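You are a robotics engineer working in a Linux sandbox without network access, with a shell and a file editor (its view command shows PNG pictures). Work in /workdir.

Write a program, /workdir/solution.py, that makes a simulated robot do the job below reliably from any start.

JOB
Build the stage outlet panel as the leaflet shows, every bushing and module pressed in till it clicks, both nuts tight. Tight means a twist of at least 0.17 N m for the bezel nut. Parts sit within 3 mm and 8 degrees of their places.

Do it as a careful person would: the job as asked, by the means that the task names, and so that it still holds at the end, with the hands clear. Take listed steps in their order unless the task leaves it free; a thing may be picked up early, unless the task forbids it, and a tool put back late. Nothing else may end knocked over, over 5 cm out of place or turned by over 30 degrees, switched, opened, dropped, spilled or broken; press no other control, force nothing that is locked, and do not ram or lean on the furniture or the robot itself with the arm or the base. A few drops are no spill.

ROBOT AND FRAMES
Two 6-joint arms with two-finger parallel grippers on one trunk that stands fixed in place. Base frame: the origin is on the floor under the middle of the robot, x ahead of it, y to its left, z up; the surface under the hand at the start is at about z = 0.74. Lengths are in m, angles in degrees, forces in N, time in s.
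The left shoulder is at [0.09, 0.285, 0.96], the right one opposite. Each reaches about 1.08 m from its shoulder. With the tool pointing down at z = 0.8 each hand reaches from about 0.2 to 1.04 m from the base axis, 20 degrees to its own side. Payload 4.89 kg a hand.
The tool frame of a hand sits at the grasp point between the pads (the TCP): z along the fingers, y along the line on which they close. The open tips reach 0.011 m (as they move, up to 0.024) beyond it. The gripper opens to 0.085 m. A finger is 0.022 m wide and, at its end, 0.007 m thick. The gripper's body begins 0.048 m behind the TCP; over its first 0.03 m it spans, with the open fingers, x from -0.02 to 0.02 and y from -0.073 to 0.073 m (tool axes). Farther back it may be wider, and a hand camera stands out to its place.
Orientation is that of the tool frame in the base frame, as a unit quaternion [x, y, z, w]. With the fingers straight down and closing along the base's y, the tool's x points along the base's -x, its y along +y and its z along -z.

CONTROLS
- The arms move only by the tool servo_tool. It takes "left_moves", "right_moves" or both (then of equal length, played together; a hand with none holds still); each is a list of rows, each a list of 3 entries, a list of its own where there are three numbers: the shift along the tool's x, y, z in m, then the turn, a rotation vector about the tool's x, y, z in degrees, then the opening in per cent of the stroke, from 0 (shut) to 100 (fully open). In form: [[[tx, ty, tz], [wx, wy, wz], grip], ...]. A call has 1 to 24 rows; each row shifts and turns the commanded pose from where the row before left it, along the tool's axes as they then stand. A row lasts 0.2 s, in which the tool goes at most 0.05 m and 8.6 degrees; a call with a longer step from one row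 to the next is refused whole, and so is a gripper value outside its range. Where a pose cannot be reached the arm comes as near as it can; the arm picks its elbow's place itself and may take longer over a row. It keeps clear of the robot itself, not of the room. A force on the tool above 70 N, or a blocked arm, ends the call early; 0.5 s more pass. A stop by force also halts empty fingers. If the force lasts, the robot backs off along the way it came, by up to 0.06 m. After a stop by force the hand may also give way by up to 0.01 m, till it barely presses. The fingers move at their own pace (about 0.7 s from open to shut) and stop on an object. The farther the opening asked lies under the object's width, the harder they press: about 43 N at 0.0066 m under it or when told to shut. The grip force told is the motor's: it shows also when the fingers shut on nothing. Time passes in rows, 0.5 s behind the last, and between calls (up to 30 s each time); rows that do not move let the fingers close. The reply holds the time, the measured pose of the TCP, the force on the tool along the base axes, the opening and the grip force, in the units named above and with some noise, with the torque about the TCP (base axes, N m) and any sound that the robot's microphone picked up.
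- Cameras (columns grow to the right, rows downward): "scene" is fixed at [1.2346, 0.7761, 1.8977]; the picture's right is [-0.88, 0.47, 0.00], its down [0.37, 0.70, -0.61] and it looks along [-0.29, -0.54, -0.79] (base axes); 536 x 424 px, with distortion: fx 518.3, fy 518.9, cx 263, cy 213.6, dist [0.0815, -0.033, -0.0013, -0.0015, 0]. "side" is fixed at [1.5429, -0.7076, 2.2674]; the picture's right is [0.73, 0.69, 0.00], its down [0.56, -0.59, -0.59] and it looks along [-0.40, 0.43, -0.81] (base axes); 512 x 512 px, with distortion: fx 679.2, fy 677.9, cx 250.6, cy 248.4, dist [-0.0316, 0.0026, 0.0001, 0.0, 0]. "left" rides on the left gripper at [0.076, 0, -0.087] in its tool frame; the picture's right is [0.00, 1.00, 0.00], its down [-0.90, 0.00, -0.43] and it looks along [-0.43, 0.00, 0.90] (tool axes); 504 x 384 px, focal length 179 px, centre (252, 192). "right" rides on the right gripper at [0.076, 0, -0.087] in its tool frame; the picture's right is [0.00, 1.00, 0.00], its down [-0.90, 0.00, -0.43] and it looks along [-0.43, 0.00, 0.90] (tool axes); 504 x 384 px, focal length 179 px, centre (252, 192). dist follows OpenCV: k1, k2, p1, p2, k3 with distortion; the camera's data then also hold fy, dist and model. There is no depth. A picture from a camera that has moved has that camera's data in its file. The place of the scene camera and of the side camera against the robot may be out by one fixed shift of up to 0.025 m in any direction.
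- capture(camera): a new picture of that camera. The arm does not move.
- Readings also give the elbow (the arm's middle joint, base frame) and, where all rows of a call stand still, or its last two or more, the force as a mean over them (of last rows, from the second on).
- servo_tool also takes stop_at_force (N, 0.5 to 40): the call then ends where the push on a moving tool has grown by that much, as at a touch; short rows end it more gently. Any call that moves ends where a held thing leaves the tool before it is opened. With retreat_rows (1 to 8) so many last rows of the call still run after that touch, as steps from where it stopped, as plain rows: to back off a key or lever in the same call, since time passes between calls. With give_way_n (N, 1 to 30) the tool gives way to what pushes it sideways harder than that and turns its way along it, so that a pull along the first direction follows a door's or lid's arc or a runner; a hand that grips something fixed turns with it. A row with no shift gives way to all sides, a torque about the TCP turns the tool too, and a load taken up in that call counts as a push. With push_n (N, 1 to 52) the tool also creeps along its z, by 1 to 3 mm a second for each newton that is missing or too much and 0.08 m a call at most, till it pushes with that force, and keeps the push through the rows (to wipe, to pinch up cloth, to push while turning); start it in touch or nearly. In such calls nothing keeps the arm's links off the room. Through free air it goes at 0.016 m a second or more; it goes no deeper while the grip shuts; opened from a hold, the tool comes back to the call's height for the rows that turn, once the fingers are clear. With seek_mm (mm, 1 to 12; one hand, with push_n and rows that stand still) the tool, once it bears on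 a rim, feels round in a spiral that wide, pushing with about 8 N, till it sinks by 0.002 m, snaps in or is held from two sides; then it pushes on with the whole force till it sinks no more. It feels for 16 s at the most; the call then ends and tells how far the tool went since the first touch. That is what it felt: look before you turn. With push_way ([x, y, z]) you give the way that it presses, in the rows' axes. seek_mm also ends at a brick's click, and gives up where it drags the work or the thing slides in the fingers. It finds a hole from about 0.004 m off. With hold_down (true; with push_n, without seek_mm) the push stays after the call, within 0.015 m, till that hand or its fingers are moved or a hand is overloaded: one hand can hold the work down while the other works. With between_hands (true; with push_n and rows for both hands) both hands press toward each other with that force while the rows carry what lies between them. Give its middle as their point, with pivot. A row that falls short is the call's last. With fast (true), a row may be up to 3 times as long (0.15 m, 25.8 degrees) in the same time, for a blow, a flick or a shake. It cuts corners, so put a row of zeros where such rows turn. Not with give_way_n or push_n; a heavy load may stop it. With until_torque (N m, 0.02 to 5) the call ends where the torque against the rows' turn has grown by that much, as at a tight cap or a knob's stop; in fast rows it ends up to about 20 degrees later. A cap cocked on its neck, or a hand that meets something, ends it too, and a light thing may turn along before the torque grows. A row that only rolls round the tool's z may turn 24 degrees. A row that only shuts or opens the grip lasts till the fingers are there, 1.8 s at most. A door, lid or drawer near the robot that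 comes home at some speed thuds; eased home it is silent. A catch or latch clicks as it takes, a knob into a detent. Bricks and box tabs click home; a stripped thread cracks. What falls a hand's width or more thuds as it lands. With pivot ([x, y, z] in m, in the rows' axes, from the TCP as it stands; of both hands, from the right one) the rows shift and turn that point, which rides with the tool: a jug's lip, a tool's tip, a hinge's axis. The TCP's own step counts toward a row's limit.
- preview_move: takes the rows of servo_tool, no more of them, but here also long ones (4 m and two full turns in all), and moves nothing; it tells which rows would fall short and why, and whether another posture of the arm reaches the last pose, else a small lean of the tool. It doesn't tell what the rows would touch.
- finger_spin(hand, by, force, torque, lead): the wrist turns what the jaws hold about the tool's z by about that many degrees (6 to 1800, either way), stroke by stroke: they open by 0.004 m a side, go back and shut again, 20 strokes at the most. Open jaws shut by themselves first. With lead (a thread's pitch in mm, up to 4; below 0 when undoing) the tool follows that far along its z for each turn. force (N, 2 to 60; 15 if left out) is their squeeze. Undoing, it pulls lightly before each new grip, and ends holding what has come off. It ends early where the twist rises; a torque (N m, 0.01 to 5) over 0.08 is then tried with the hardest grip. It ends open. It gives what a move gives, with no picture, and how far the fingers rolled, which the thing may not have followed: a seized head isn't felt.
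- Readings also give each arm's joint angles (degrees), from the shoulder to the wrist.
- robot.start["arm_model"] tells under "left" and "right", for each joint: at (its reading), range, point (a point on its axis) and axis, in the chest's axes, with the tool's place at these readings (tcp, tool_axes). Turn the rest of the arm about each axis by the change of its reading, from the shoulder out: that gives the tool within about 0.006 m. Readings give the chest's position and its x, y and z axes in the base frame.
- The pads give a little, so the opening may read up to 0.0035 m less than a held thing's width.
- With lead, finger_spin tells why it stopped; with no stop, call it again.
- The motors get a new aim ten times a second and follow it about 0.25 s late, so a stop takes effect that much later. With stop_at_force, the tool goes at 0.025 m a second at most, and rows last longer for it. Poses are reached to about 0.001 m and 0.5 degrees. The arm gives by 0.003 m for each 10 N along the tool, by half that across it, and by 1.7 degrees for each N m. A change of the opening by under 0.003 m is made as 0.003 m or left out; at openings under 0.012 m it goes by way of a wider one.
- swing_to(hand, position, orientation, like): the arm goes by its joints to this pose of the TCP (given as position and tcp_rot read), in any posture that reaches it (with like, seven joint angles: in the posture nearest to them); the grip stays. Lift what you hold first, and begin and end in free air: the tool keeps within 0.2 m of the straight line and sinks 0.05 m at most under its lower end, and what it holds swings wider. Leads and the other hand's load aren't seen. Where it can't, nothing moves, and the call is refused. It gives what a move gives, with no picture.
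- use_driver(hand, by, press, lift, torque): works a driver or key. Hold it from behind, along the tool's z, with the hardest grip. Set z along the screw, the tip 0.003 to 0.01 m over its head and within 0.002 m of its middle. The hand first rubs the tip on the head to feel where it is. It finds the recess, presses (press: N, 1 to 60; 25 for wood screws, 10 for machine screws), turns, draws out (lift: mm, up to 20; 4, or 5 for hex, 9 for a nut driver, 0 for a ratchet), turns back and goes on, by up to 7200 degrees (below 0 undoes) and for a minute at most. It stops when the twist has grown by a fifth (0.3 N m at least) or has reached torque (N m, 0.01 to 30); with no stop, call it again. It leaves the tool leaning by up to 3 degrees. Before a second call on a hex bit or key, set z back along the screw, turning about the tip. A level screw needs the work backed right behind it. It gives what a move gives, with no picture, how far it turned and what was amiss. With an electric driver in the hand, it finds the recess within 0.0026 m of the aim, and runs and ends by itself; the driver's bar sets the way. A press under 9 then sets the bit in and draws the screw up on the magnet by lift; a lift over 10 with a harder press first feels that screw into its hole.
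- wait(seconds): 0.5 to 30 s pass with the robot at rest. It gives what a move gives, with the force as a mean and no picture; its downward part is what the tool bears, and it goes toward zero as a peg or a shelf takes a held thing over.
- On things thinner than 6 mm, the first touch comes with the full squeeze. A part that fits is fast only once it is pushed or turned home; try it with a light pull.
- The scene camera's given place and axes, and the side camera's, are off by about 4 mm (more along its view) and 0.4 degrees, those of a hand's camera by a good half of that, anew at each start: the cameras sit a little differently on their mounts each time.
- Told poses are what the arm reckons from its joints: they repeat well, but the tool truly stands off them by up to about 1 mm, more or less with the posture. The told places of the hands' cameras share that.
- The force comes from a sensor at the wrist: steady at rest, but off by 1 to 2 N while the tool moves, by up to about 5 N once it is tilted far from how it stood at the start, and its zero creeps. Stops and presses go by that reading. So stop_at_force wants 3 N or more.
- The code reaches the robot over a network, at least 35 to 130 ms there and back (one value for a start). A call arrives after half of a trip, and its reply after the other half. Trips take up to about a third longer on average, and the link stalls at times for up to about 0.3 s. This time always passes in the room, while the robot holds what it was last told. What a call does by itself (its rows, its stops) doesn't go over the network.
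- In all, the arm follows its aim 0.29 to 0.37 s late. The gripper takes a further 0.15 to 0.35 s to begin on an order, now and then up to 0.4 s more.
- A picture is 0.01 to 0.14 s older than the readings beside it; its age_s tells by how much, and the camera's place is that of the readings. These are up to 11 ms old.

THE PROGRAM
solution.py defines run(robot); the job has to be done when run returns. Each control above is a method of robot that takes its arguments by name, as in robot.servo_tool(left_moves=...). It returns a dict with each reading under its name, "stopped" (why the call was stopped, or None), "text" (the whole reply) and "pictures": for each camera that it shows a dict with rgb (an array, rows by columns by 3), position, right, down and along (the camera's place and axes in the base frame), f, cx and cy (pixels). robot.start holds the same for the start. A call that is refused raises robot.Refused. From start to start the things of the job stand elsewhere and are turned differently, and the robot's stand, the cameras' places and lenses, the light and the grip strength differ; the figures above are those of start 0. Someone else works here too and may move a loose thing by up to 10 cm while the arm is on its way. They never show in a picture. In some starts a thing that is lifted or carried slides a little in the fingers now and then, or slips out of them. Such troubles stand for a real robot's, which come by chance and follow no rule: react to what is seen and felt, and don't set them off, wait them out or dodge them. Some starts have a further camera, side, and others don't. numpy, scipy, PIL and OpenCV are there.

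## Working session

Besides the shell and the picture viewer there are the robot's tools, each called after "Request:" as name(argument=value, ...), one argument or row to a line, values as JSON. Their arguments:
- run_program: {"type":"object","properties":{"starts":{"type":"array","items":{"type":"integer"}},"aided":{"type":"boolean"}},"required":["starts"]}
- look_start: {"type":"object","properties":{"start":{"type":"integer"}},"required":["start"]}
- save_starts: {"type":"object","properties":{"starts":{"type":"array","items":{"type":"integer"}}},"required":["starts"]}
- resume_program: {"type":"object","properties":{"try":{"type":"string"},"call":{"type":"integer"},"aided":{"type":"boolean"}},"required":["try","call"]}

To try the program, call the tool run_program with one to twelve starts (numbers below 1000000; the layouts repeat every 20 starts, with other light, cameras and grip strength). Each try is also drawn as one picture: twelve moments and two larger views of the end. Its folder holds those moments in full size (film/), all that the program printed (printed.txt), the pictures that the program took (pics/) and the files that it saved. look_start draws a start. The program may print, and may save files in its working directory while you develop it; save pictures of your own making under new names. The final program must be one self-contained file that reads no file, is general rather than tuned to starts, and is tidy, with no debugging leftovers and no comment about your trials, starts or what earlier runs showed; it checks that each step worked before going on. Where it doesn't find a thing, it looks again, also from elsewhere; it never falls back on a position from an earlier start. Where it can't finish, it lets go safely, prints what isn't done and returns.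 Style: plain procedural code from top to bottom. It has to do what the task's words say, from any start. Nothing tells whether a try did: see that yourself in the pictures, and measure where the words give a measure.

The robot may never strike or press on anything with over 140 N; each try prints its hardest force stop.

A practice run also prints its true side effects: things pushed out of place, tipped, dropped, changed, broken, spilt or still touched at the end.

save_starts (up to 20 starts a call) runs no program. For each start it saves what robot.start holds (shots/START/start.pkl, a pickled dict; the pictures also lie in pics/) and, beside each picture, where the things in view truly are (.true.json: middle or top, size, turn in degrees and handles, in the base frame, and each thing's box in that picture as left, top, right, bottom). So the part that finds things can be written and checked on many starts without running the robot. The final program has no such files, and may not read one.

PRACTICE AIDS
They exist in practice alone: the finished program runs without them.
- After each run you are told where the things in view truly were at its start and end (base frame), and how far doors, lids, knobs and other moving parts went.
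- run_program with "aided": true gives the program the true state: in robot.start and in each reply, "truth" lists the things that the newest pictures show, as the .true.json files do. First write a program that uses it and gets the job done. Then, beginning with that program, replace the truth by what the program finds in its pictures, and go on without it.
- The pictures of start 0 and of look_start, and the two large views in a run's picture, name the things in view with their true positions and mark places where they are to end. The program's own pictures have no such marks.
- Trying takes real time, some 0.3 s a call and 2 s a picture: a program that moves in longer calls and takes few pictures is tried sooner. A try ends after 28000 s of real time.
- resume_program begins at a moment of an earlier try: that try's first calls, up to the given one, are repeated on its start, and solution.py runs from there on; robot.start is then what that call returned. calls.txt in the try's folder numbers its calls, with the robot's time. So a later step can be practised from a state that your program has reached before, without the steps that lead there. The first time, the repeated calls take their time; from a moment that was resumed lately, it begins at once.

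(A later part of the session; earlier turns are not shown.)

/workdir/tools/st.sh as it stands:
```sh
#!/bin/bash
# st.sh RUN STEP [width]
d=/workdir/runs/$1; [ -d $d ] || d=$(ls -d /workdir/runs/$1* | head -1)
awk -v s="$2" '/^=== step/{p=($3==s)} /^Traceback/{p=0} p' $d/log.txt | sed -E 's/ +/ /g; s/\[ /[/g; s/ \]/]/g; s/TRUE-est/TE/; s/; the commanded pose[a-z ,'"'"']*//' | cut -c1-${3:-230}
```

Request:
run_program(
  starts=[48,50,42],
  aided=true,
)

```text
start 48: the program ran to its end; ended at 13564 s after 6662 calls; force stops 0; side effects: none; picture: runs/046_start48/film.png
truly, at the start (base frame, m): barrier strip middle [0.935, -0.275, 0.765], turned 90.0 degrees; barrier strip middle [0.895, -0.275, 0.765], turned 90.0 degrees; power faceplate middle [0.882, 0.286, 0.751], turned 112.0 degrees; audio faceplate middle [0.937, 0.419, 0.751], turned 81.0 degrees; data faceplate middle [1.005, 0.109, 0.751], turned 125.0 degrees; panel bezel middle [0.762, -0.329, 0.745], turned 87.0 degrees; cable bushing middle [0.738, -0.139, 0.749], turned 92.0 degrees; cable bushing middle [0.747, -0.051, 0.749], turned 82.0 degrees; cable bushing middle [0.707, 0.043, 0.749], turned 91.0 degrees; power module middle [0.768, 0.139, 0.756], turned 74.0 degrees; power module middle [0.671, 0.131, 0.756], turned 91.0 degrees; audio module middle [0.873, 0.196, 0.756], turned 56.0 degrees; audio module middle [0.676, 0.19, 0.756], turned 78.0 degrees; audio module middle [0.762, 0.254, 0.756], turned 74.0 degrees; audio module middle [0.609, 0.26, 0.756], turned 108.0 degrees; data module middle [0.671, 0.273, 0.756], turned 99.0 degrees
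truly, at the end (base frame, m): barrier strip middle [0.866, 0.031, 0.776], turned 0.0 degrees; barrier strip middle [0.895, -0.271, 0.766], turned -90.0 degrees; power faceplate middle [0.864, -0.062, 0.801], turned 90.0 degrees; audio faceplate middle [0.866, 0.0, 0.801], turned 90.0 degrees; data faceplate middle [0.865, 0.062, 0.801], turned 90.0 degrees; panel bezel middle [0.865, -0.001, 0.805], turned 90.0 degrees; cable bushing middle [0.865, -0.062, 0.757], turned -178.0 degrees; cable bushing middle [0.849, -0.024, 0.765], turned -157.0 degrees; cable bushing middle [0.865, 0.062, 0.757], turned -102.0 degrees; power module middle [0.9, -0.062, 0.795], turned 90.0 degrees; power module middle [0.828, -0.062, 0.795], turned 90.0 degrees; audio module middle [0.83, -0.015, 0.795], turned 90.0 degrees; audio module middle [0.901, 0.015, 0.795], turned 90.0 degrees; audio module middle [0.902, -0.014, 0.795], turned 90.0 degrees; audio module middle [0.829, 0.014, 0.795], turned 90.0 degrees; data module middle [0.829, 0.062, 0.795], turned 90.0 degrees

start 50: the program ran to its end; ended at 1782 s after 669 calls; force stops 0; side effects: none; picture: runs/046_start50/film.png
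truly, at the start (base frame, m): barrier strip middle [0.935, -0.275, 0.765], turned 90.0 degrees; barrier strip middle [0.895, -0.275, 0.765], turned 90.0 degrees; power faceplate middle [0.991, 0.271, 0.751], turned 65.0 degrees; audio faceplate middle [0.886, 0.417, 0.751], turned 105.0 degrees; data faceplate middle [1.01, 0.117, 0.751], turned 126.0 degrees; panel bezel middle [0.744, -0.309, 0.745], turned 82.0 degrees; cable bushing middle [0.729, -0.066, 0.749], turned 95.0 degrees; cable bushing middle [0.744, -0.014, 0.749], turned 80.0 degrees; cable bushing middle [0.764, 0.123, 0.749], turned 76.0 degrees; power module middle [0.84, 0.202, 0.756], turned 101.0 degrees; power module middle [0.691, 0.157, 0.756], turned 51.0 degrees; audio module middle [0.753, 0.234, 0.756], turned 109.0 degrees; audio module middle [0.75, 0.287, 0.756], turned 76.0 degrees; audio module middle [0.771, 0.176, 0.756], turned 97.0 degrees; audio module middle [0.68, 0.242, 0.756], turned 80.0 degrees; data module middle [0.772, 0.375, 0.756], turned 74.0 degrees
truly, at the end (base frame, m): barrier strip middle [0.865, 0.031, 0.776], turned 0.0 degrees; barrier strip middle [0.865, -0.031, 0.776], turned 0.0 degrees; power faceplate middle [0.865, -0.061, 0.801], turned 90.0 degrees; audio faceplate middle [0.921, 0.22, 0.751], turned 91.0 degrees; data faceplate middle [1.01, 0.117, 0.751], turned 126.0 degrees; panel bezel middle [0.744, -0.309, 0.745], turned 82.0 degrees; cable bushing middle [0.865, 0.0, 0.757], turned 28.0 degrees; cable bushing middle [0.865, -0.062, 0.757], turned 167.0 degrees; cable bushing middle [0.865, 0.062, 0.757], turned 3.0 degrees; power module middle [0.832, 0.202, 0.756], turned 99.0 degrees; power module middle [0.691, 0.157, 0.756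], turned 51.0 degrees; audio module middle [0.753, 0.234, 0.756], turned 109.0 degrees; audio module middle [0.75, 0.287, 0.756], turned 76.0 degrees; audio module middle [0.771, 0.176, 0.756], turned 97.0 degrees; audio module middle [0.68, 0.242, 0.756], turned 80.0 degrees; data module middle [0.772, 0.375, 0.756], turned 74.0 degrees

start 42: the program ran to its end; ended at 4270 s after 1919 calls; force stops 0; side effects: none; picture: runs/046_start42/film.png
truly, at the start (base frame, m): barrier strip middle [0.935, -0.275, 0.765], turned 90.0 degrees; barrier strip middle [0.895, -0.275, 0.765], turned 90.0 degrees; power faceplate middle [0.872, 0.295, 0.751], turned 92.0 degrees; audio faceplate middle [0.989, 0.391, 0.751], turned 97.0 degrees; data faceplate middle [0.925, 0.191, 0.751], turned 71.0 degrees; panel bezel middle [0.768, -0.338, 0.745], turned 91.0 degrees; cable bushing middle [0.857, -0.14, 0.749], turned 118.0 degrees; cable bushing middle [0.712, -0.089, 0.749], turned 76.0 degrees; cable bushing middle [0.753, 0.035, 0.749], turned 65.0 degrees; power module middle [0.736, 0.19, 0.756], turned 85.0 degrees; power module middle [0.652, 0.201, 0.756], turned 115.0 degrees; audio module middle [0.799, 0.17, 0.756], turned 117.0 degrees; audio module middle [0.827, 0.373, 0.756], turned 65.0 degrees; audio module middle [0.76, 0.251, 0.756], turned 76.0 degrees; audio module middle [0.663, 0.315, 0.756], turned 105.0 degrees; data module middle [0.816, 0.421, 0.756], turned 85.0 degrees
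truly, at the end (base frame, m): barrier strip middle [0.865, 0.032, 0.775], turned 0.0 degrees; barrier strip middle [0.865, -0.032, 0.776], turned -180.0 degrees; power faceplate middle [0.866, -0.062, 0.801], turned 90.0 degrees; audio faceplate middle [0.866, 0.0, 0.801], turned 90.0 degrees; data faceplate middle [0.866, 0.062, 0.801], turned 90.0 degrees; panel bezel middle [0.865, 0.0, 0.805], turned 90.0 degrees; cable bushing middle [0.865, 0.0, 0.757], turned -75.0 degrees; cable bushing middle [0.865, -0.062, 0.757], turned -164.0 degrees; cable bushing middle [0.865, 0.062, 0.757], turned -27.0 degrees; power module middle [0.902, -0.062, 0.795], turned 90.0 degrees; power module middle [0.83, -0.062, 0.795], turned 90.0 degrees; audio module middle [0.901, -0.015, 0.795], turned 89.0 degrees; audio module middle [0.829, -0.014, 0.795], turned 89.0 degrees; audio module middle [0.83, 0.015, 0.795], turned 89.0 degrees; audio module middle [0.902, 0.014, 0.795], turned 90.0 degrees; data module middle [0.83, 0.062, 0.795], turned 90.0 degrees
```

```bash
cd /workdir; grep -E "FAILED|LEANT|TRACE" runs/046_*/log.txt | cut -c1-150; bash tools/st.sh 046_start48 3 210 | grep -E "DROP|PLAN|RECOG|PRINT|SEARCH|DRAG" | head -12; echo; bash tools/st.sh 046_start50 7 210 | grep -E "DROP|PLAN|RECOG|PRINT|SEARCH|DRAG" | head -12
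```

```text
runs/046_start42/log.txt:FAILED nut
runs/046_start48/log.txt:FAILED bushing
runs/046_start48/log.txt:LEANT 429 the left forearm leant on something, up to 5 N
runs/046_start48/log.txt:FAILED strip
runs/046_start50/log.txt:FAILED audio plate
PLAN bushing at [853.3 -6.7 773.9] y-99.9 t179.0 cost inf None last False (2.9s)
DRAG bushing
SEARCH bushing from [853.3 -6.7 773.9] y-99.9 t179.0 at n187
RECOG bushing [199, 201, 203] seed [897.3 -16.7 755.4] y0.0 t0.0 -> [901.8 -20.4 773.4] y-180.0 t178.6 score 1.00 (3.3s) TE [-0.6 1.5 0.6] yaw -249.0 tilt 180
PLAN bushing at [901.8 -20.4 773.4] y-180.0 t178.6 cost inf None last False (2.0s)
DRAG bushing
SEARCH bushing from [901.8 -20.4 773.4] y-180.0 t178.6 at n209
RECOG bushing [217, 219, 221] seed [855.8 1.6 755.4] y0.0 t0.0 -> [858.7 3.7 773.] y99.8 t177.7 score 1.07 (2.8s) TE [-0.4 0.7 1.] yaw -251.0 tilt 180
PLAN bushing at [858.7 3.7 773.] y99.8 t177.7 cost inf None last False (2.5s)
DRAG bushing
SEARCH bushing from [858.7 3.7 773.] y99.8 t177.7 at n230
RECOG bushing [238, 240, 242] seed [848.7 -4.3 755.4] y0.0 t0.0 -> [850.2 -8.1 773.8] y-99.8 t178.6 score 1.09 (3.4s)

PLAN audio plate at [887.4 417.3 739.1] y14.6 t0.0 cost 2.1 left last True (0.0s) w40 [886.3 417. 774.5 14.6 7.5 2.] [864.4 0.2 824.7 -0.1 7.7 -0.]
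DROP audio plate [915.9 188.5 781.7] y4.8 t0.1
PRINT Trying again: the audio plate slipped out of the fingers.
SEARCH audio plate from [915.9 188.5 781.7] y4.8 t0.1 at n529
RECOG audio plate [537, 539, 541] seed [919.9 220.5 739.1] y2.0 t0.0 -> [919.5 221.2 760.1] y3.2 t171.4 score 0.75 (28.2s) TE [-0.1 -1.7 2.2] yaw 1.0 tilt 0
RECOG audio plate [543, 545, 547] seed [991.9 222.5 739.1] y2.0 t0.0 -> [994.3 221.2 740.3] y0.7 t1.9 score 0.58 (23.7s) TE [-72.9 -1.2 -0.8] yaw 1.0 tilt 0
RECOG audio plate [549, 551, 553] seed [895.4 54.9 773.1] y-70.0 t0.0 -> [907.8 59.3 765.8] y-70.1 t18.4 score 0.37 (22.8s) TE [16.5 159.1 -25.7] yaw 1.0 tilt 0
RECOG audio plate [555, 557, 559] seed [895.3 -4.1 789.1] y-90.0 t0.0 -> [942.7 23.3 771.8] y95.4 t45.5 score 0.50 (20.4s) TE [-29.9 196.2 -28.8] yaw 1.0 tilt 0
RECOG audio plate [563, 565, 567] seed [893.2 -57.1 773.1] y70.0 t0.0 -> [933.3 -4.9 766.7] y89.6 t73.6 score 0.00 (20.6s) TE [-23.4 224.8 -19.] yaw 1.0 tilt 0
RECOG audio plate [576, 578, 580] seed [912. 226. 755.1] y2.0 t0.0 -> [913.7 194.3 770.1] y4.1 t3.7 score 0.34 (25.6s) TE [6.7 26.2 -30.5] yaw 1.0 tilt 0
RECOG audio plate [582, 584, 586] seed [938. 34. 739.1] y-90.0 t0.0 -> [959.9 36.6 747.] y-90.1 t6.9 score 0.25 (17.5s) TE [-40.2 182.9 -7.4] yaw 1.0 tilt 0
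RECOG audio plate [595, 597, 599] seed [896. -2. 789.1] y-90.0 t0.0 -> [946.4 56.8 767.1] y95.6 t49.6 score 0.51 (18.7s) TE [-34.2 163.1 -23.5] yaw 1.0 tilt 0
```

```bash
cd /workdir && ls && wc -l src/*.py && diff -rq src src_v11; cat tools/mk.py; ls runs 2>/dev/null | tail -5
```

```text
cal0.pkl
cal8.pkl
dev
pics
runs
shots
solution.py
solution_v10_final.py
src
src_v1
src_v10
src_v11
src_v2
src_v3
src_v4
src_v5
src_v6
src_v7
src_v8
src_v9
start0
tools
v
   13 src/00_head.py
  107 src/10_models.py
  141 src/20_geometry.py
  119 src/30_fit.py
  154 src/40_arms.py
  312 src/50_finding.py
  386 src/60_planning.py
  224 src/70_looking.py
  279 src/80_handling.py
  122 src/90_job.py
 1857 total
"""mk.py [final] [resume=RUNDIR:STEP] [last=N] [extra=file]"""
import sys,glob,pickle,base64,zlib
o=dict((a.split('=')+[1])[:2] for a in sys.argv[1:])
s=''.join(open(f).read() for f in sorted(glob.glob('/workdir/src/*.py')))
if 'final' not in o:
    r=''
    if 'resume' in o:
        d,step=o['resume'].split(':'); D=pickle.load(open(glob.glob(f'/workdir/runs/{d}*/log.pkl')[0],'rb'))
        if step[0]=='n': n,st,step=D['snaps'][step]
        else: n,st=(D['n'],pickle.dumps(D['state'])) if step=='end' else D['snaps'][int(step)]
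        r=base64.b64encode(zlib.compress(pickle.dumps((D['step'] if step=='end' else int(step),n,st)))).decode(); print('resume at call',n)
    s+=open('/workdir/dev/log.py').read()+f"_RESUME={r!r}\n_LAST={o.get('last',99)}\n"
    if 'extra' in o: s+=open(o['extra']).read()
open('/workdir/solution.py','w').write(s); compile(s,'solution.py','exec')
045_start3
045_start9
046_start42
046_start48
046_start50
```

```bash
cd /workdir && cat src/00_head.py src/90_job.py
```

```text
"""Builds the stage outlet panel: bushings, barrier strips, faceplates, modules, bezel and nuts.

Lengths are in millimetres and angles in degrees. Poses are 4 x 4 matrices in the base frame.
"""
from itertools import islice, product

import cv2
import numpy as np
from numpy.linalg import inv, norm
from scipy.ndimage import distance_transform_edt, grey_closing, grey_dilation
from scipy.spatial.transform import Rotation


# ------------------------------------------------------------------ the job

def is_at(thing, goal):
    """Whether a thing lies in its place, though it may not be pressed home yet."""
    kind, off = thing["kind"], inv(goal) @ thing["pose"]
    faces_right = kind in ("bushing", "nut") or abs(wrap(yaw_of(off), 180 if kind == "strip" else 360)) < 4
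    return norm(off[:2, 3]) < 3 and -9 < off[2, 3] < 2.5 and tilt_of(off) < 300 / size_of(kind) and faces_right


def mount(kind, base, place):
    """Takes one step toward having a thing of a kind in its place on another. Tells whether it is there."""
    goal, parts = base["pose"] @ place, [thing for thing in loose() if thing["kind"] == kind]
    for thing in parts:
        if thing.get("clicked") or is_at(thing, goal):
            thing["place"] = place
            if kind in CLICKING and not thing.get("clicked"):
                press_home(thing)
            thing["placed"] = kind != "nut" or screw(thing, False)
            return thing["placed"]

    def effort(part):
        way = norm(part["pose"][:3, 3] - goal[:3, 3]) / 100
        in_the_way = (abs(apply(inv(things("box")[0]["pose"]), part["pose"][:3, 3])[:2]) < (70, 95)).all()
        return way if in_the_way else way + min(plan_carry(part, part["pose"], goal)["cost"], 20) + 5

    for thing in sorted(parts, key=effort):
        carry, last = plan(thing, goal)
        if carry["cost"] < 100:
            break
    else:
        if drag(thing, 100) or make_way(thing) or drag(thing, carry["cost"]):
            return False
        if carry["cost"] == np.inf:
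            thing["astray"] = True
            raise RuntimeError("there is no hold on the " + kind)
    thing["pose"] = carry["start"]
    if pick(thing, carry["hand"], carry["hold"]):
        if lies_flat(thing["kind"], thing["pose"]):
            carry = hand_over(carry["hand"], goal)
        if last:
            insert(carry["hand"], base, inv(base["pose"]) @ carry["end"])
        else:
            set_down(carry["hand"], carry["end"])
    return False


def free_hand():
    """After a mishap: sets down what the hand still holds, or else draws the hand back."""
    hand, thing = state["active"], state["held"]
    if hand:
        stand_back(OTHER[hand])
    if thing:
        hold, pose = (inv(thing["in hand"]), thing["width"]), tool(hand) @ thing["in hand"]
        thing["pose"], turn = pose, pose if tilt_of(pose) > 15 else turned(yaw_of(pose))
        yaws = (0, -45, 45, -90, 90) if thing["kind"] in TUMBLES else (0,)
        stops = [resting(thing, spot, turned(yaw) @ turn) for spot in free_spots(thing) for yaw in yaws]
        options = [hold_cost(hand, thing, stop, hold) for stop in [thing["taken from"]] + stops]
        # A strip stands better in its rack than on the bare table.
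        if thing["width"] < 5 and hold_cost(hand, thing, thing["home"], hold)[0] < np.inf:
            options = [hold_cost(hand, thing, thing["home"], hold)]
        set_down(hand, min(options, key=lambda option: option[0])[1])
    elif hand:
        move(hand, raised(state["aim"][hand], 20), step=10, still=2)
        settle(hand)


def persist(step, *arguments):
    """Repeats a step till it has worked, putting mishaps right in between. Tells whether it did."""
    mishap = False
    for _ in range(24):
        try:
            state["costs"] = {}
            if mishap:
                free_hand()
            mishap = False
            for thing in loose():
                if thing.get("astray") and not thing.get("clicked"):
                    search(thing)
            if step(*arguments):
                return True
        except (RuntimeError, ValueError, cv2.error, state["robot"].Refused) as trouble:
            print("Trying again: %s." % trouble)
            mishap = True
    return False


def withdraw():
    if state["held"]:
        free_hand()
    if state["active"]:
        park(state["active"])
    return True


def build():
    """Follows the leaflet. Gives the names of the steps that are not done."""
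    steps = ([("bushing", "box", (0, y, FLOOR - 8)) for y in (62, -62, 0)]
             + [("strip", "box", (0, y, FLOOR)) for y in (31, -31)]
             + [(name + " plate", "box", (0, y, RIM - 6)) for name, y in (("power", -62), ("audio", 0), ("data", 62))]
             + [("audio module", "audio plate", (x, y, -12)) for x in (36, -36) for y in (-14.5, 14.5)]
             + [(name + " module", name + " plate", (x, 0, -12)) for name in ("data", "power") for x in (36, -36)]
             + [("bezel", "box", (0, 0, RIM + 4))]
             + [("nut", "box", (0, y, RIM + 14 + THREAD)) for y in (-110, 110)])
    found = persist(survey)
    for number, (kind, base, place) in enumerate(steps):
        if not (found and persist(mount, kind, things(base)[0], frame(place))):
            return [step[0] for step in steps[number:]] + ["tightening the nuts"]
        persist(put_leaflet_back)
    # One nut alone would lever the bezel up, so both are run down first; the first one tightened is checked again.
    first, second = sorted(things("nut"), key=lambda nut: -nut["pose"][1, 3])
    return [] if all(persist(screw, nut, True) for nut in (first, second, first)) else ["tightening the nuts"]


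def run(robot):
    state.update({"robot": robot, "readings": dict(robot.start), "things": [], "table": 740.0, "box": {},
                  "table colour": {}, "held": None, "pressed": None, "active": None, "leaflet aside": 0.0,
                  "grip": {hand: 100.0 for hand in SIDE}, "mount": {hand: np.eye(4) for hand in SIDE}})
    state["aim"] = {hand: tool(hand) for hand in SIDE}
    missing = build()
    if not all([persist(step) for step in (withdraw, put_leaflet_back, withdraw)]):
        missing.append("clearing up")
    print("Not done: %s." % ", ".join(missing) if missing else "The panel is built and both nuts are tight.")
```

```bash
cd /workdir && cat src/10_models.py src/20_geometry.py src/30_fit.py
```

```text
# ------------------------------------------------------------------ shapes
# A model is a list of upright prisms, with z = 0 at the thing's foot. A "solid" has edges to look for and a
# "plain" one has none; a "hole" goes through the solids; a "mark" is only an outline.

def block(a, b, z0, z1, x=0.0, y=0.0, role="solid"):
    return "block", a, b, z0, z1, x, y, role


def disc(a, z0, z1, x=0.0, y=0.0, role="solid"):
    return "round", a, a, z0, z1, x, y, role


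def faceplate(holes):
    lips = [block(3, 54, 0, 6, x, 0, "plain") for x in (-64, 64)]
    return [block(140, 60, 6, 10), block(7.5, 40, 10, 23)] + lips + holes


BOTH = (-1, 1)
FLOOR, RIM, STUD_TOP, FACE = 16.0, 56.0, 78.5, 33.3
MODELS = {
    "box": [block(140, 250, 13, FLOOR, role="plain"), block(140, 250, FLOOR, FLOOR, role="mark"),
            block(140, 190, RIM, RIM, role="mark"), block(132.2, 182.2, RIM, RIM, role="mark")]
    + [disc(21.5, 13, FLOOR, 0, y, "hole") for y in (-62, 0, 62)]
    + [block(4, 190, FLOOR, RIM, 68 * s, 0, "plain") for s in BOTH]
    + [block(140, 4, FLOOR, RIM, 0, 93 * s, "plain") for s in BOTH]
    + [block(6, 3, FLOOR, 48, 63 * s, 31 * t + 3.65 * u) for s in BOTH for t in BOTH for u in BOTH]
    + [disc(13, FLOOR, 59, 0, 110 * s, "plain") for s in BOTH] + [disc(5.7, 59, STUD_TOP, 0, 110 * s) for s in BOTH]
    + [block(30, 288, 0, 13, 50 * s, 0, "plain") for s in BOTH],
    "bushing": [disc(30, 8, 18), disc(20, 0, 8), disc(14.3, 0, 18, role="hole")],
    "strip": [block(129.5, 3, 0, 39.5)],
    "power plate": faceplate([block(32, 32, 6, 10, 36 * s, 0, "hole") for s in BOTH]),
    "audio plate": faceplate([disc(20.1, 6, 10, 36 * s, 14.5 * t, "hole") for s in BOTH for t in BOTH]),
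    "data plate": faceplate([block(22, 18, 6, 10, 36 * s, 0, "hole") for s in BOTH]),
    "power module": [block(37.6, 37.6, 22.8, 32.5), block(30.5, 30.5, 2.5, 22.8), block(26, 26, 0, 2.5, role="plain"),
                     block(9.1, 2.5, FACE, FACE, -4.2, -5.75, "mark"), block(7.2, 2.5, FACE, FACE, -4.2, 5.75, "mark"),
                     disc(5.6, FACE, FACE, 7, 0, "mark")],
    "audio module": [disc(24.3, 22, 32.5), disc(18.2, 2.3, 22), disc(14, 0, 2.3, role="plain"),
                     disc(18.7, FACE, FACE, role="mark")],
    "data module": [block(26.8, 22.7, 22.8, 32.5), block(20.6, 16.6, 2.5, 22.8), block(16, 12, 0, 2.5, role="plain"),
                    block(9, 12.3, FACE, FACE, -1.3, 0, "mark")],
    "bezel": [block(156.5, 250, 0, 10), block(120.4, 178.3, 0, 10, role="hole")]
    + [disc(7.4, 0, 10, 0, 110 * s, "hole") for s in BOTH],
    "nut": [disc(22.2, 6, 15), disc(12, 0, 6, role="plain"), disc(5.7, 0, 15, role="hole")],
    "leaflet": [block(305, 420, -8, 0, -152.5)],
    "rack": [block(90, 110, 0, 5)] + [block(90, 4.5, 5, 19, 0, 20 * s + 4.8 * t) for s in BOTH for t in BOTH],
}
COUNTS = {"bezel": 1, "strip": 2, "power plate": 1, "audio plate": 1, "data plate": 1, "power module": 2,
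          "data module": 2, "nut": 2, "bushing": 3, "audio module": 4}

# How things look from above: the shape, the colour, two heights within it and the yaws to try.
HALF_TURN = np.arange(-90, 90, 4)
LOOKS = {
    "leaflet": ([block(200, 420, 0, 6)], "any", (2, 4), np.arange(-30, 31, 2)),
    "box": (MODELS["box"], "pale", (15,), np.arange(-45, 46, 3)),
    "bezel": (MODELS["bezel"], "grey", (2, 10), np.arange(-90, 90, 2)),
    "strip": (MODELS["strip"], "red", (25, 42), np.arange(-90, 90, 3)),
    "power plate": (MODELS["power plate"], "pale", (7, 10), HALF_TURN),
    "data plate": (MODELS["data plate"], "grey", (7, 10), HALF_TURN),
    "audio plate": (MODELS["audio plate"], "dark", (7, 10), HALF_TURN),
    "power module": (MODELS["power module"], "orange", (24, 32), np.arange(-45, 45, 6)),
    "data module": (MODELS["data module"], "blue", (24, 32), np.arange(-90, 90, 10)),
    "bushing": ([disc(30, 8, 18)], "dark", (9, 18), [0]),
    "audio module": (MODELS["audio module"], "grey", (24, 32), [0]),
    "nut": ([disc(22, 5, 14)], "brass", (6, 14), [0]),
}
# The marks that tell which way a module faces, and whether they are lighter or darker than the face.
MARKS = {
    "power module": (-1, MODELS["power module"][3:]),
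    "data module": (-1, [block(6, 12.3, 0, 40, 0.5), block(3, 5, 0, 40, 4.5)]),
    "audio module": (1, [disc(2.7, 0, 40, x, y) for x, y in ((-1.5, -3.8), (-1.5, 3.8), (3.8, 0))]),
}
# Where the fingers may take an upright thing: x, y, the pads' lowest z, the tool's yaw and the width there.
PLATE_HOLDS = ([(0, 0, 11.5, yaw, 7.5 if yaw % 180 else 40) for yaw in range(0, 360, 90)]
               + [(x, 0, 2, yaw, 60) for x in (-55, 55) for yaw in (0, 180)])
HOLDS = {
    "bushing": [(0, 0, 9.3, 0, 30)],
    "strip": [(0, 0, 22, yaw, 3) for yaw in (0, 180)],
    "power plate": PLATE_HOLDS, "audio plate": PLATE_HOLDS, "data plate": PLATE_HOLDS,
    "power module": [(0, 0, 23.3, yaw, 38) for yaw in range(0, 360, 90)],
    "audio module": [(0, 0, 23.3, yaw, 25) for yaw in range(0, 360, 15)],
    "data module": [(0, 0, 23.3, yaw, 27 if yaw % 180 else 23) for yaw in range(0, 360, 90)],
    "bezel": [(x, 0, 1.5, yaw, 18) for x in (-69, 69) for yaw in (90, 270)],
    "nut": [(0, 0, 4.5, 0, 22)],
}
# The turns that leave a thing as it was, and those that leave its shape as it was.
ALIKE = {"bushing": range(0, 360, 15), "nut": range(0, 360, 3), "strip": (0, 180)}
SAME_SHAPE = {"bushing": range(0, 360, 10), "nut": range(0, 360, 10), "audio module": range(0, 360, 10),
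              "power module": range(0, 360, 90), "data module": (0, 180)}
# The tilts at which a small thing can come to rest after a fall; the first is on its side.
TUMBLES = {"bushing": (90, 58, 180), "nut": (90, 47, 180), "power module": (81, 180), "audio module": (82, 180),
           "data module": (82, 180)}
# How far a thing goes into its place from the first touch.
DEPTHS = {"bushing": 8, "strip": 40, "power plate": 6, "audio plate": 6, "data plate": 6, "power module": 22,
          "audio module": 22, "data module": 22, "bezel": 19, "nut": 3.5}
CLICKING = ("bushing", "power module", "audio module", "data module")
# A nut's way down its stud, the thread's pitch and the torque in N m to tighten it with.
THREAD, PITCH, TORQUE = 6.0, 1.0, 0.26


def is_round(kind):
    return MODELS[kind][0][0] == "round"


def size_of(kind):
    return max(MODELS[kind][0][1:3])


# ------------------------------------------------------------------ geometry

def frame(xyz, yaw=0.0):
    """Pose matrix of an upright thing."""
    c, s = np.cos(np.radians(yaw)), np.sin(np.radians(yaw))
    return np.array([[c, -s, 0, xyz[0]], [s, c, 0, xyz[1]], [0, 0, 1, xyz[2]], [0, 0, 0, 1.0]])


def twist(step):
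    """Pose matrix of a shift and a rotation vector."""
    pose = np.eye(4)
    pose[:3, :3] = cv2.Rodrigues(np.radians(np.array(step[3:6], float)))[0]
    pose[:3, 3] = step[:3]
    return pose


def turned(yaw):
    return frame((0, 0, 0), yaw)


def tilted(pitch, roll=0.0):
    """Pose matrix of a turn about x by the roll and then about y by the pitch."""
    return twist([0, 0, 0, 0, pitch, 0]) @ twist([0, 0, 0, roll, 0, 0])


def raised(pose, by):
    return frame((0, 0, by)) @ pose


def apply(pose, points):
    return np.asarray(points, float) @ pose[:3, :3].T + pose[:3, 3]


def yaw_of(pose):
    return np.degrees(np.arctan2(pose[1, 0], pose[0, 0]))


def tilt_of(pose):
    return np.degrees(np.arccos(np.clip(pose[2, 2], -1, 1)))


def wrap(angle, period=360.0):
    return (angle + period / 2) % period - period / 2


def outline(prism, step):
    """Points round a prism's cross-section, and the tangents there."""
    shape, a, _, _, _, x, y, _ = prism
    if shape == "round":
        t = np.linspace(0, 2 * np.pi, max(8, int(np.pi * a / step)), endpoint=False)
        return np.c_[x + a / 2 * np.cos(t), y + a / 2 * np.sin(t)], np.c_[-np.sin(t), np.cos(t)]
    points, tangents = [], []
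    for p, q in zip(corners(prism), np.roll(corners(prism), -1, axis=0)):
        n = max(1, int(norm(q - p) / step))
        points.append(p + (q - p) * (np.arange(n)[:, None] + 0.5) / n)
        tangents.append(np.tile((q - p) / norm(q - p), (n, 1)))
    return np.vstack(points), np.vstack(tangents)


def corners(prism):
    if prism[0] == "round":
        return outline(prism, prism[1] / 7)[0]
    return np.array([[1, -1], [1, 1], [-1, 1], [-1, -1]]) * prism[1:3] / 2 + prism[5:7]


def skin(model, step):
    """Points over a model's surface, for checking what it would touch."""
    points = []
    for prism in model:
        if prism[7] != "mark":
            ring = outline(prism, step if max(prism[1:3]) < 30 else 2 * step)[0]
            if prism[0] == "block":
                ring = np.vstack([ring, corners(prism)])
            for z in np.linspace(prism[3], prism[4], 2 + min(5, int((prism[4] - prism[3]) / 6))):
                points.append(np.c_[ring, np.full(len(ring), z)])
    return np.vstack(points)


def core(model):
    """Points well within a model's first prism."""
    ring = corners(model[0])
    return np.c_[0.8 * ring, np.full(len(ring), np.mean(model[0][3:5]))]


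def middle_of(model, pose):
    return apply(pose, [0, 0, max(prism[4] for prism in model) / 2])


def crossing(prism, starts, ways, grow):
    """Where rays enter and leave a prism, as fractions of their length."""
    shape, a, b, z0, z1, x, y, _ = prism
    p = starts - [x, y, (z0 + z1) / 2]
    half = np.array([a, b, z1 - z0]) / 2 + grow
    ways = np.where(abs(ways) < 1e-9, 1e-9, ways)
    near, far = (-half * np.sign(ways) - p) / ways, (half * np.sign(ways) - p) / ways
    if shape == "round":
        square = (ways[:, :2] ** 2).sum(1)
        middle = -(p[:, :2] * ways[:, :2]).sum(1) / square
        reach = middle ** 2 - ((p[:, :2] ** 2).sum(1) - half[0] ** 2) / square
        reach = np.sign(reach) * np.sqrt(abs(reach))
        near[:, 0], far[:, 0] = middle - reach, middle + reach
    return np.maximum(near.max(1), 0), np.minimum(far.min(1), 1)


def hidden(model, pose, points, eye, grow=-0.05):
    """Which points a thing hides from the eye."""
    back = inv(pose)
    starts = apply(back, points)
    ways = apply(back, eye) - starts
    holes = [crossing(p, starts, ways, [-grow, -grow, abs(grow) + 0.1]) for p in model if p[7] == "hole"]
    covered = np.zeros(len(points), bool)
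    for prism in model:
        if prism[7] in ("solid", "plain"):
            enter, leave = crossing(prism, starts, ways, grow)
            hit = enter < leave
            for opens, closes in holes:
                hit &= ~((opens <= enter) & (closes >= leave))
            covered |= hit
    return covered


def prism_distance(prism, points):
    shape, a, b, z0, z1, x, y, _ = prism
    p = points - [x, y, (z0 + z1) / 2]
    if shape == "round":
        out = np.c_[np.hypot(p[:, 0], p[:, 1]) - a / 2, abs(p[:, 2]) - (z1 - z0) / 2]
    else:
        out = abs(p) - np.array([a, b, z1 - z0]) / 2
    return norm(np.maximum(out, 0), axis=1) + np.minimum(out.max(1), 0)


def distance(model, pose, points):
    """Signed distance of points from a thing."""
    local = apply(inv(pose), points)
    gap = np.min([prism_distance(p, local) for p in model if p[7] in ("solid", "plain")], axis=0)
    for p in model:
        if p[7] == "hole":
            gap = np.maximum(gap, -prism_distance(p[:3] + (p[3] - 10, p[4] + 10) + p[5:], local))
    return gap


# ------------------------------------------------------------------ fitting models to pictures

def project(view, points):
    p = apply(inv(view["pose"]), points)
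    return p[..., :2] / np.maximum(p[..., 2:], 1.0) * view["f"] + view["centre"]


def sample(image, pixels):
    pixels = np.asarray(pixels, np.float32)
    flat = pixels.reshape(len(pixels), -1, 2)
    found = cv2.remap(image, flat[..., 0], flat[..., 1], cv2.INTER_CUBIC, borderMode=cv2.BORDER_REPLICATE)
    return found.reshape(pixels.shape[:-1] + image.shape[2:])


def in_sight(view, points, others=()):
    """Which points lie in the picture, clear of the gripper and of other things."""
    pixels = project(view, points)
    seen = ((pixels > 5) & (pixels < np.array(view["rgb"].shape[1::-1]) - 6)).all(1)
    for model, pose in list(view["covers"]) + list(others):
        seen &= ~hidden(model, pose, points, view["pose"][:3, 3], 1.0)
    return seen


def visible_edges(view, model, pose, others=(), step=2.0):
    """Points on the model's edges that the camera can see, and their tangents, in the model's frame."""
    eye = apply(inv(pose), view["pose"][:3, 3])
    points, tangents = [], []
    for prism in model:
        shape, a, b, z0, z1, x, y, role = prism
        if role == "plain":
            continue
        ring, along = outline(prism, step if max(a, b) < 50 else 2 * step)
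        for z in {z0, z1}:
            points.append(np.c_[ring, np.full(len(ring), z)])
            tangents.append(np.c_[along, np.zeros(len(ring))])
        if role == "solid":
            if shape == "round":
                bearing = np.arctan2(eye[1] - y, eye[0] - x)
                t = bearing + np.array([-1, 1]) * np.arccos(a / max(a, 2 * np.hypot(eye[0] - x, eye[1] - y)))
                posts = np.c_[np.cos(t), np.sin(t)] * a / 2
            else:
                posts = np.array([[a, b], [a, -b], [-a, b], [-a, -b]]) / 2
            for z in np.arange(z0 + step, z1 - step / 2, step):
                points.append(np.c_[posts + [x, y], np.full(len(posts), z)])
                tangents.append(np.tile([0, 0, 1.0], (len(posts), 1)))
    points, tangents = np.vstack(points), np.vstack(tangents)
    seen = ~hidden(model, np.eye(4), points, eye) & in_sight(view, apply(pose, points), others)
    return points[seen], tangents[seen]


def edge_normals(view, pose, points, tangents):
    pixels = project(view, apply(pose, points))
    along = project(view, apply(pose, points + 0.1 * tangents)) - pixels
    along /= norm(along, axis=1, keepdims=True) + 1e-9
    return pixels, along[:, ::-1] * [1, -1]


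def match_edges(view, pose, points, tangents, reach):
    """The picture's edges next to the model's: their pixels, normals and weights."""
    pixels, normals = edge_normals(view, pose, points, tangents)
    steps = np.arange(-reach - 1, reach + 1.01, 0.5)
    slope = sample(view["slope"][0], pixels[:, None] + steps[:, None] * normals[:, None]) * normals[:, None, :1]
    slope += sample(view["slope"][1], pixels[:, None] + steps[:, None] * normals[:, None]) * normals[:, None, 1:]
    slope = norm(slope, axis=2)
    peaks = (slope[:, 1:-1] >= slope[:, :-2]) & (slope[:, 1:-1] > slope[:, 2:])
    best = np.argmax(peaks * slope[:, 1:-1] * np.exp(-(steps[1:-1] / reach) ** 2 * 1.5), axis=1)
    rows = np.arange(len(points))
    before, peak, after = slope[rows, best], slope[rows, best + 1], slope[rows, best + 2]
    offset = steps[best + 1] + 0.25 * np.clip((after - before) / np.maximum(2 * peak - before - after, 1e-6), -1, 1)
    found = pixels + offset[:, None] * normals
    weights = peaks[rows, best] * peak ** 2 / (peak ** 2 + 10.0 ** 2)
    # Edges that run close together blur into one, so they count for less.
    apart = pixels[None] - pixels[:, None]
    across = abs((apart * normals[:, None]).sum(2))
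    crowded = (norm(apart, axis=2) < 3.2) & (across > 0.7) & (across < 2.6) & (abs(normals @ normals.T) > 0.92)
    return found, normals, weights * np.where(crowded.any(1), 0.25, 1.0)


def solve(misses, weights, spreads, start, scale):
    """Robust least squares on misses(x), with x held near zero by its spreads."""
    x, spreads = np.array(start, float), np.array(spreads, float)
    free = np.flatnonzero(spreads)
    base = misses(x)
    slopes = np.stack([(misses(x + 0.01 * np.eye(len(x))[i]) - base) / 0.01 for i in free], axis=1)
    step = np.zeros(len(free))
    for _ in range(5):
        w = weights / (1 + ((base + slopes @ step) / scale) ** 2)
        normal = slopes.T @ (slopes * w[:, None]) + np.diag(spreads[free] ** -2)
        step = -np.linalg.solve(normal, slopes.T @ (w * base) + x[free] / spreads[free] ** 2)
    x[free] += step
    return x


def fit(views, model, pose, spreads, others=(), axes=None):
    """Refines a pose on the edges in the views. Gives the pose and the share of edges that agree.

    The spreads tell how far it may shift along and turn about the axes, which are level if none are given.
    """
    if axes is None:
        axes = frame(middle_of(model, pose), yaw_of(pose))
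    x, local = np.zeros(6), inv(axes) @ pose
    for reach in (4, 3, 2, 1.5, 1.5):
        now, matches = axes @ twist(x) @ local, []
        for view in views:
            points, tangents = visible_edges(view, model, now, others)
            if len(points) > 8:
                matches.append((view, points) + match_edges(view, now, points, tangents, reach))
        if not matches:
            return pose, 0.0

        def misses(step):
            return np.concatenate([((project(v, apply(axes @ twist(step) @ local, p)) - found) * normals).sum(1)
                                   for v, p, found, normals, _ in matches])

        weights = np.concatenate([m[4] for m in matches])
        x = solve(misses, weights, spreads, x, reach / 3)
    return axes @ twist(x) @ local, float(np.mean((abs(misses(x)) < 0.9) & (weights > 0.08)))
```

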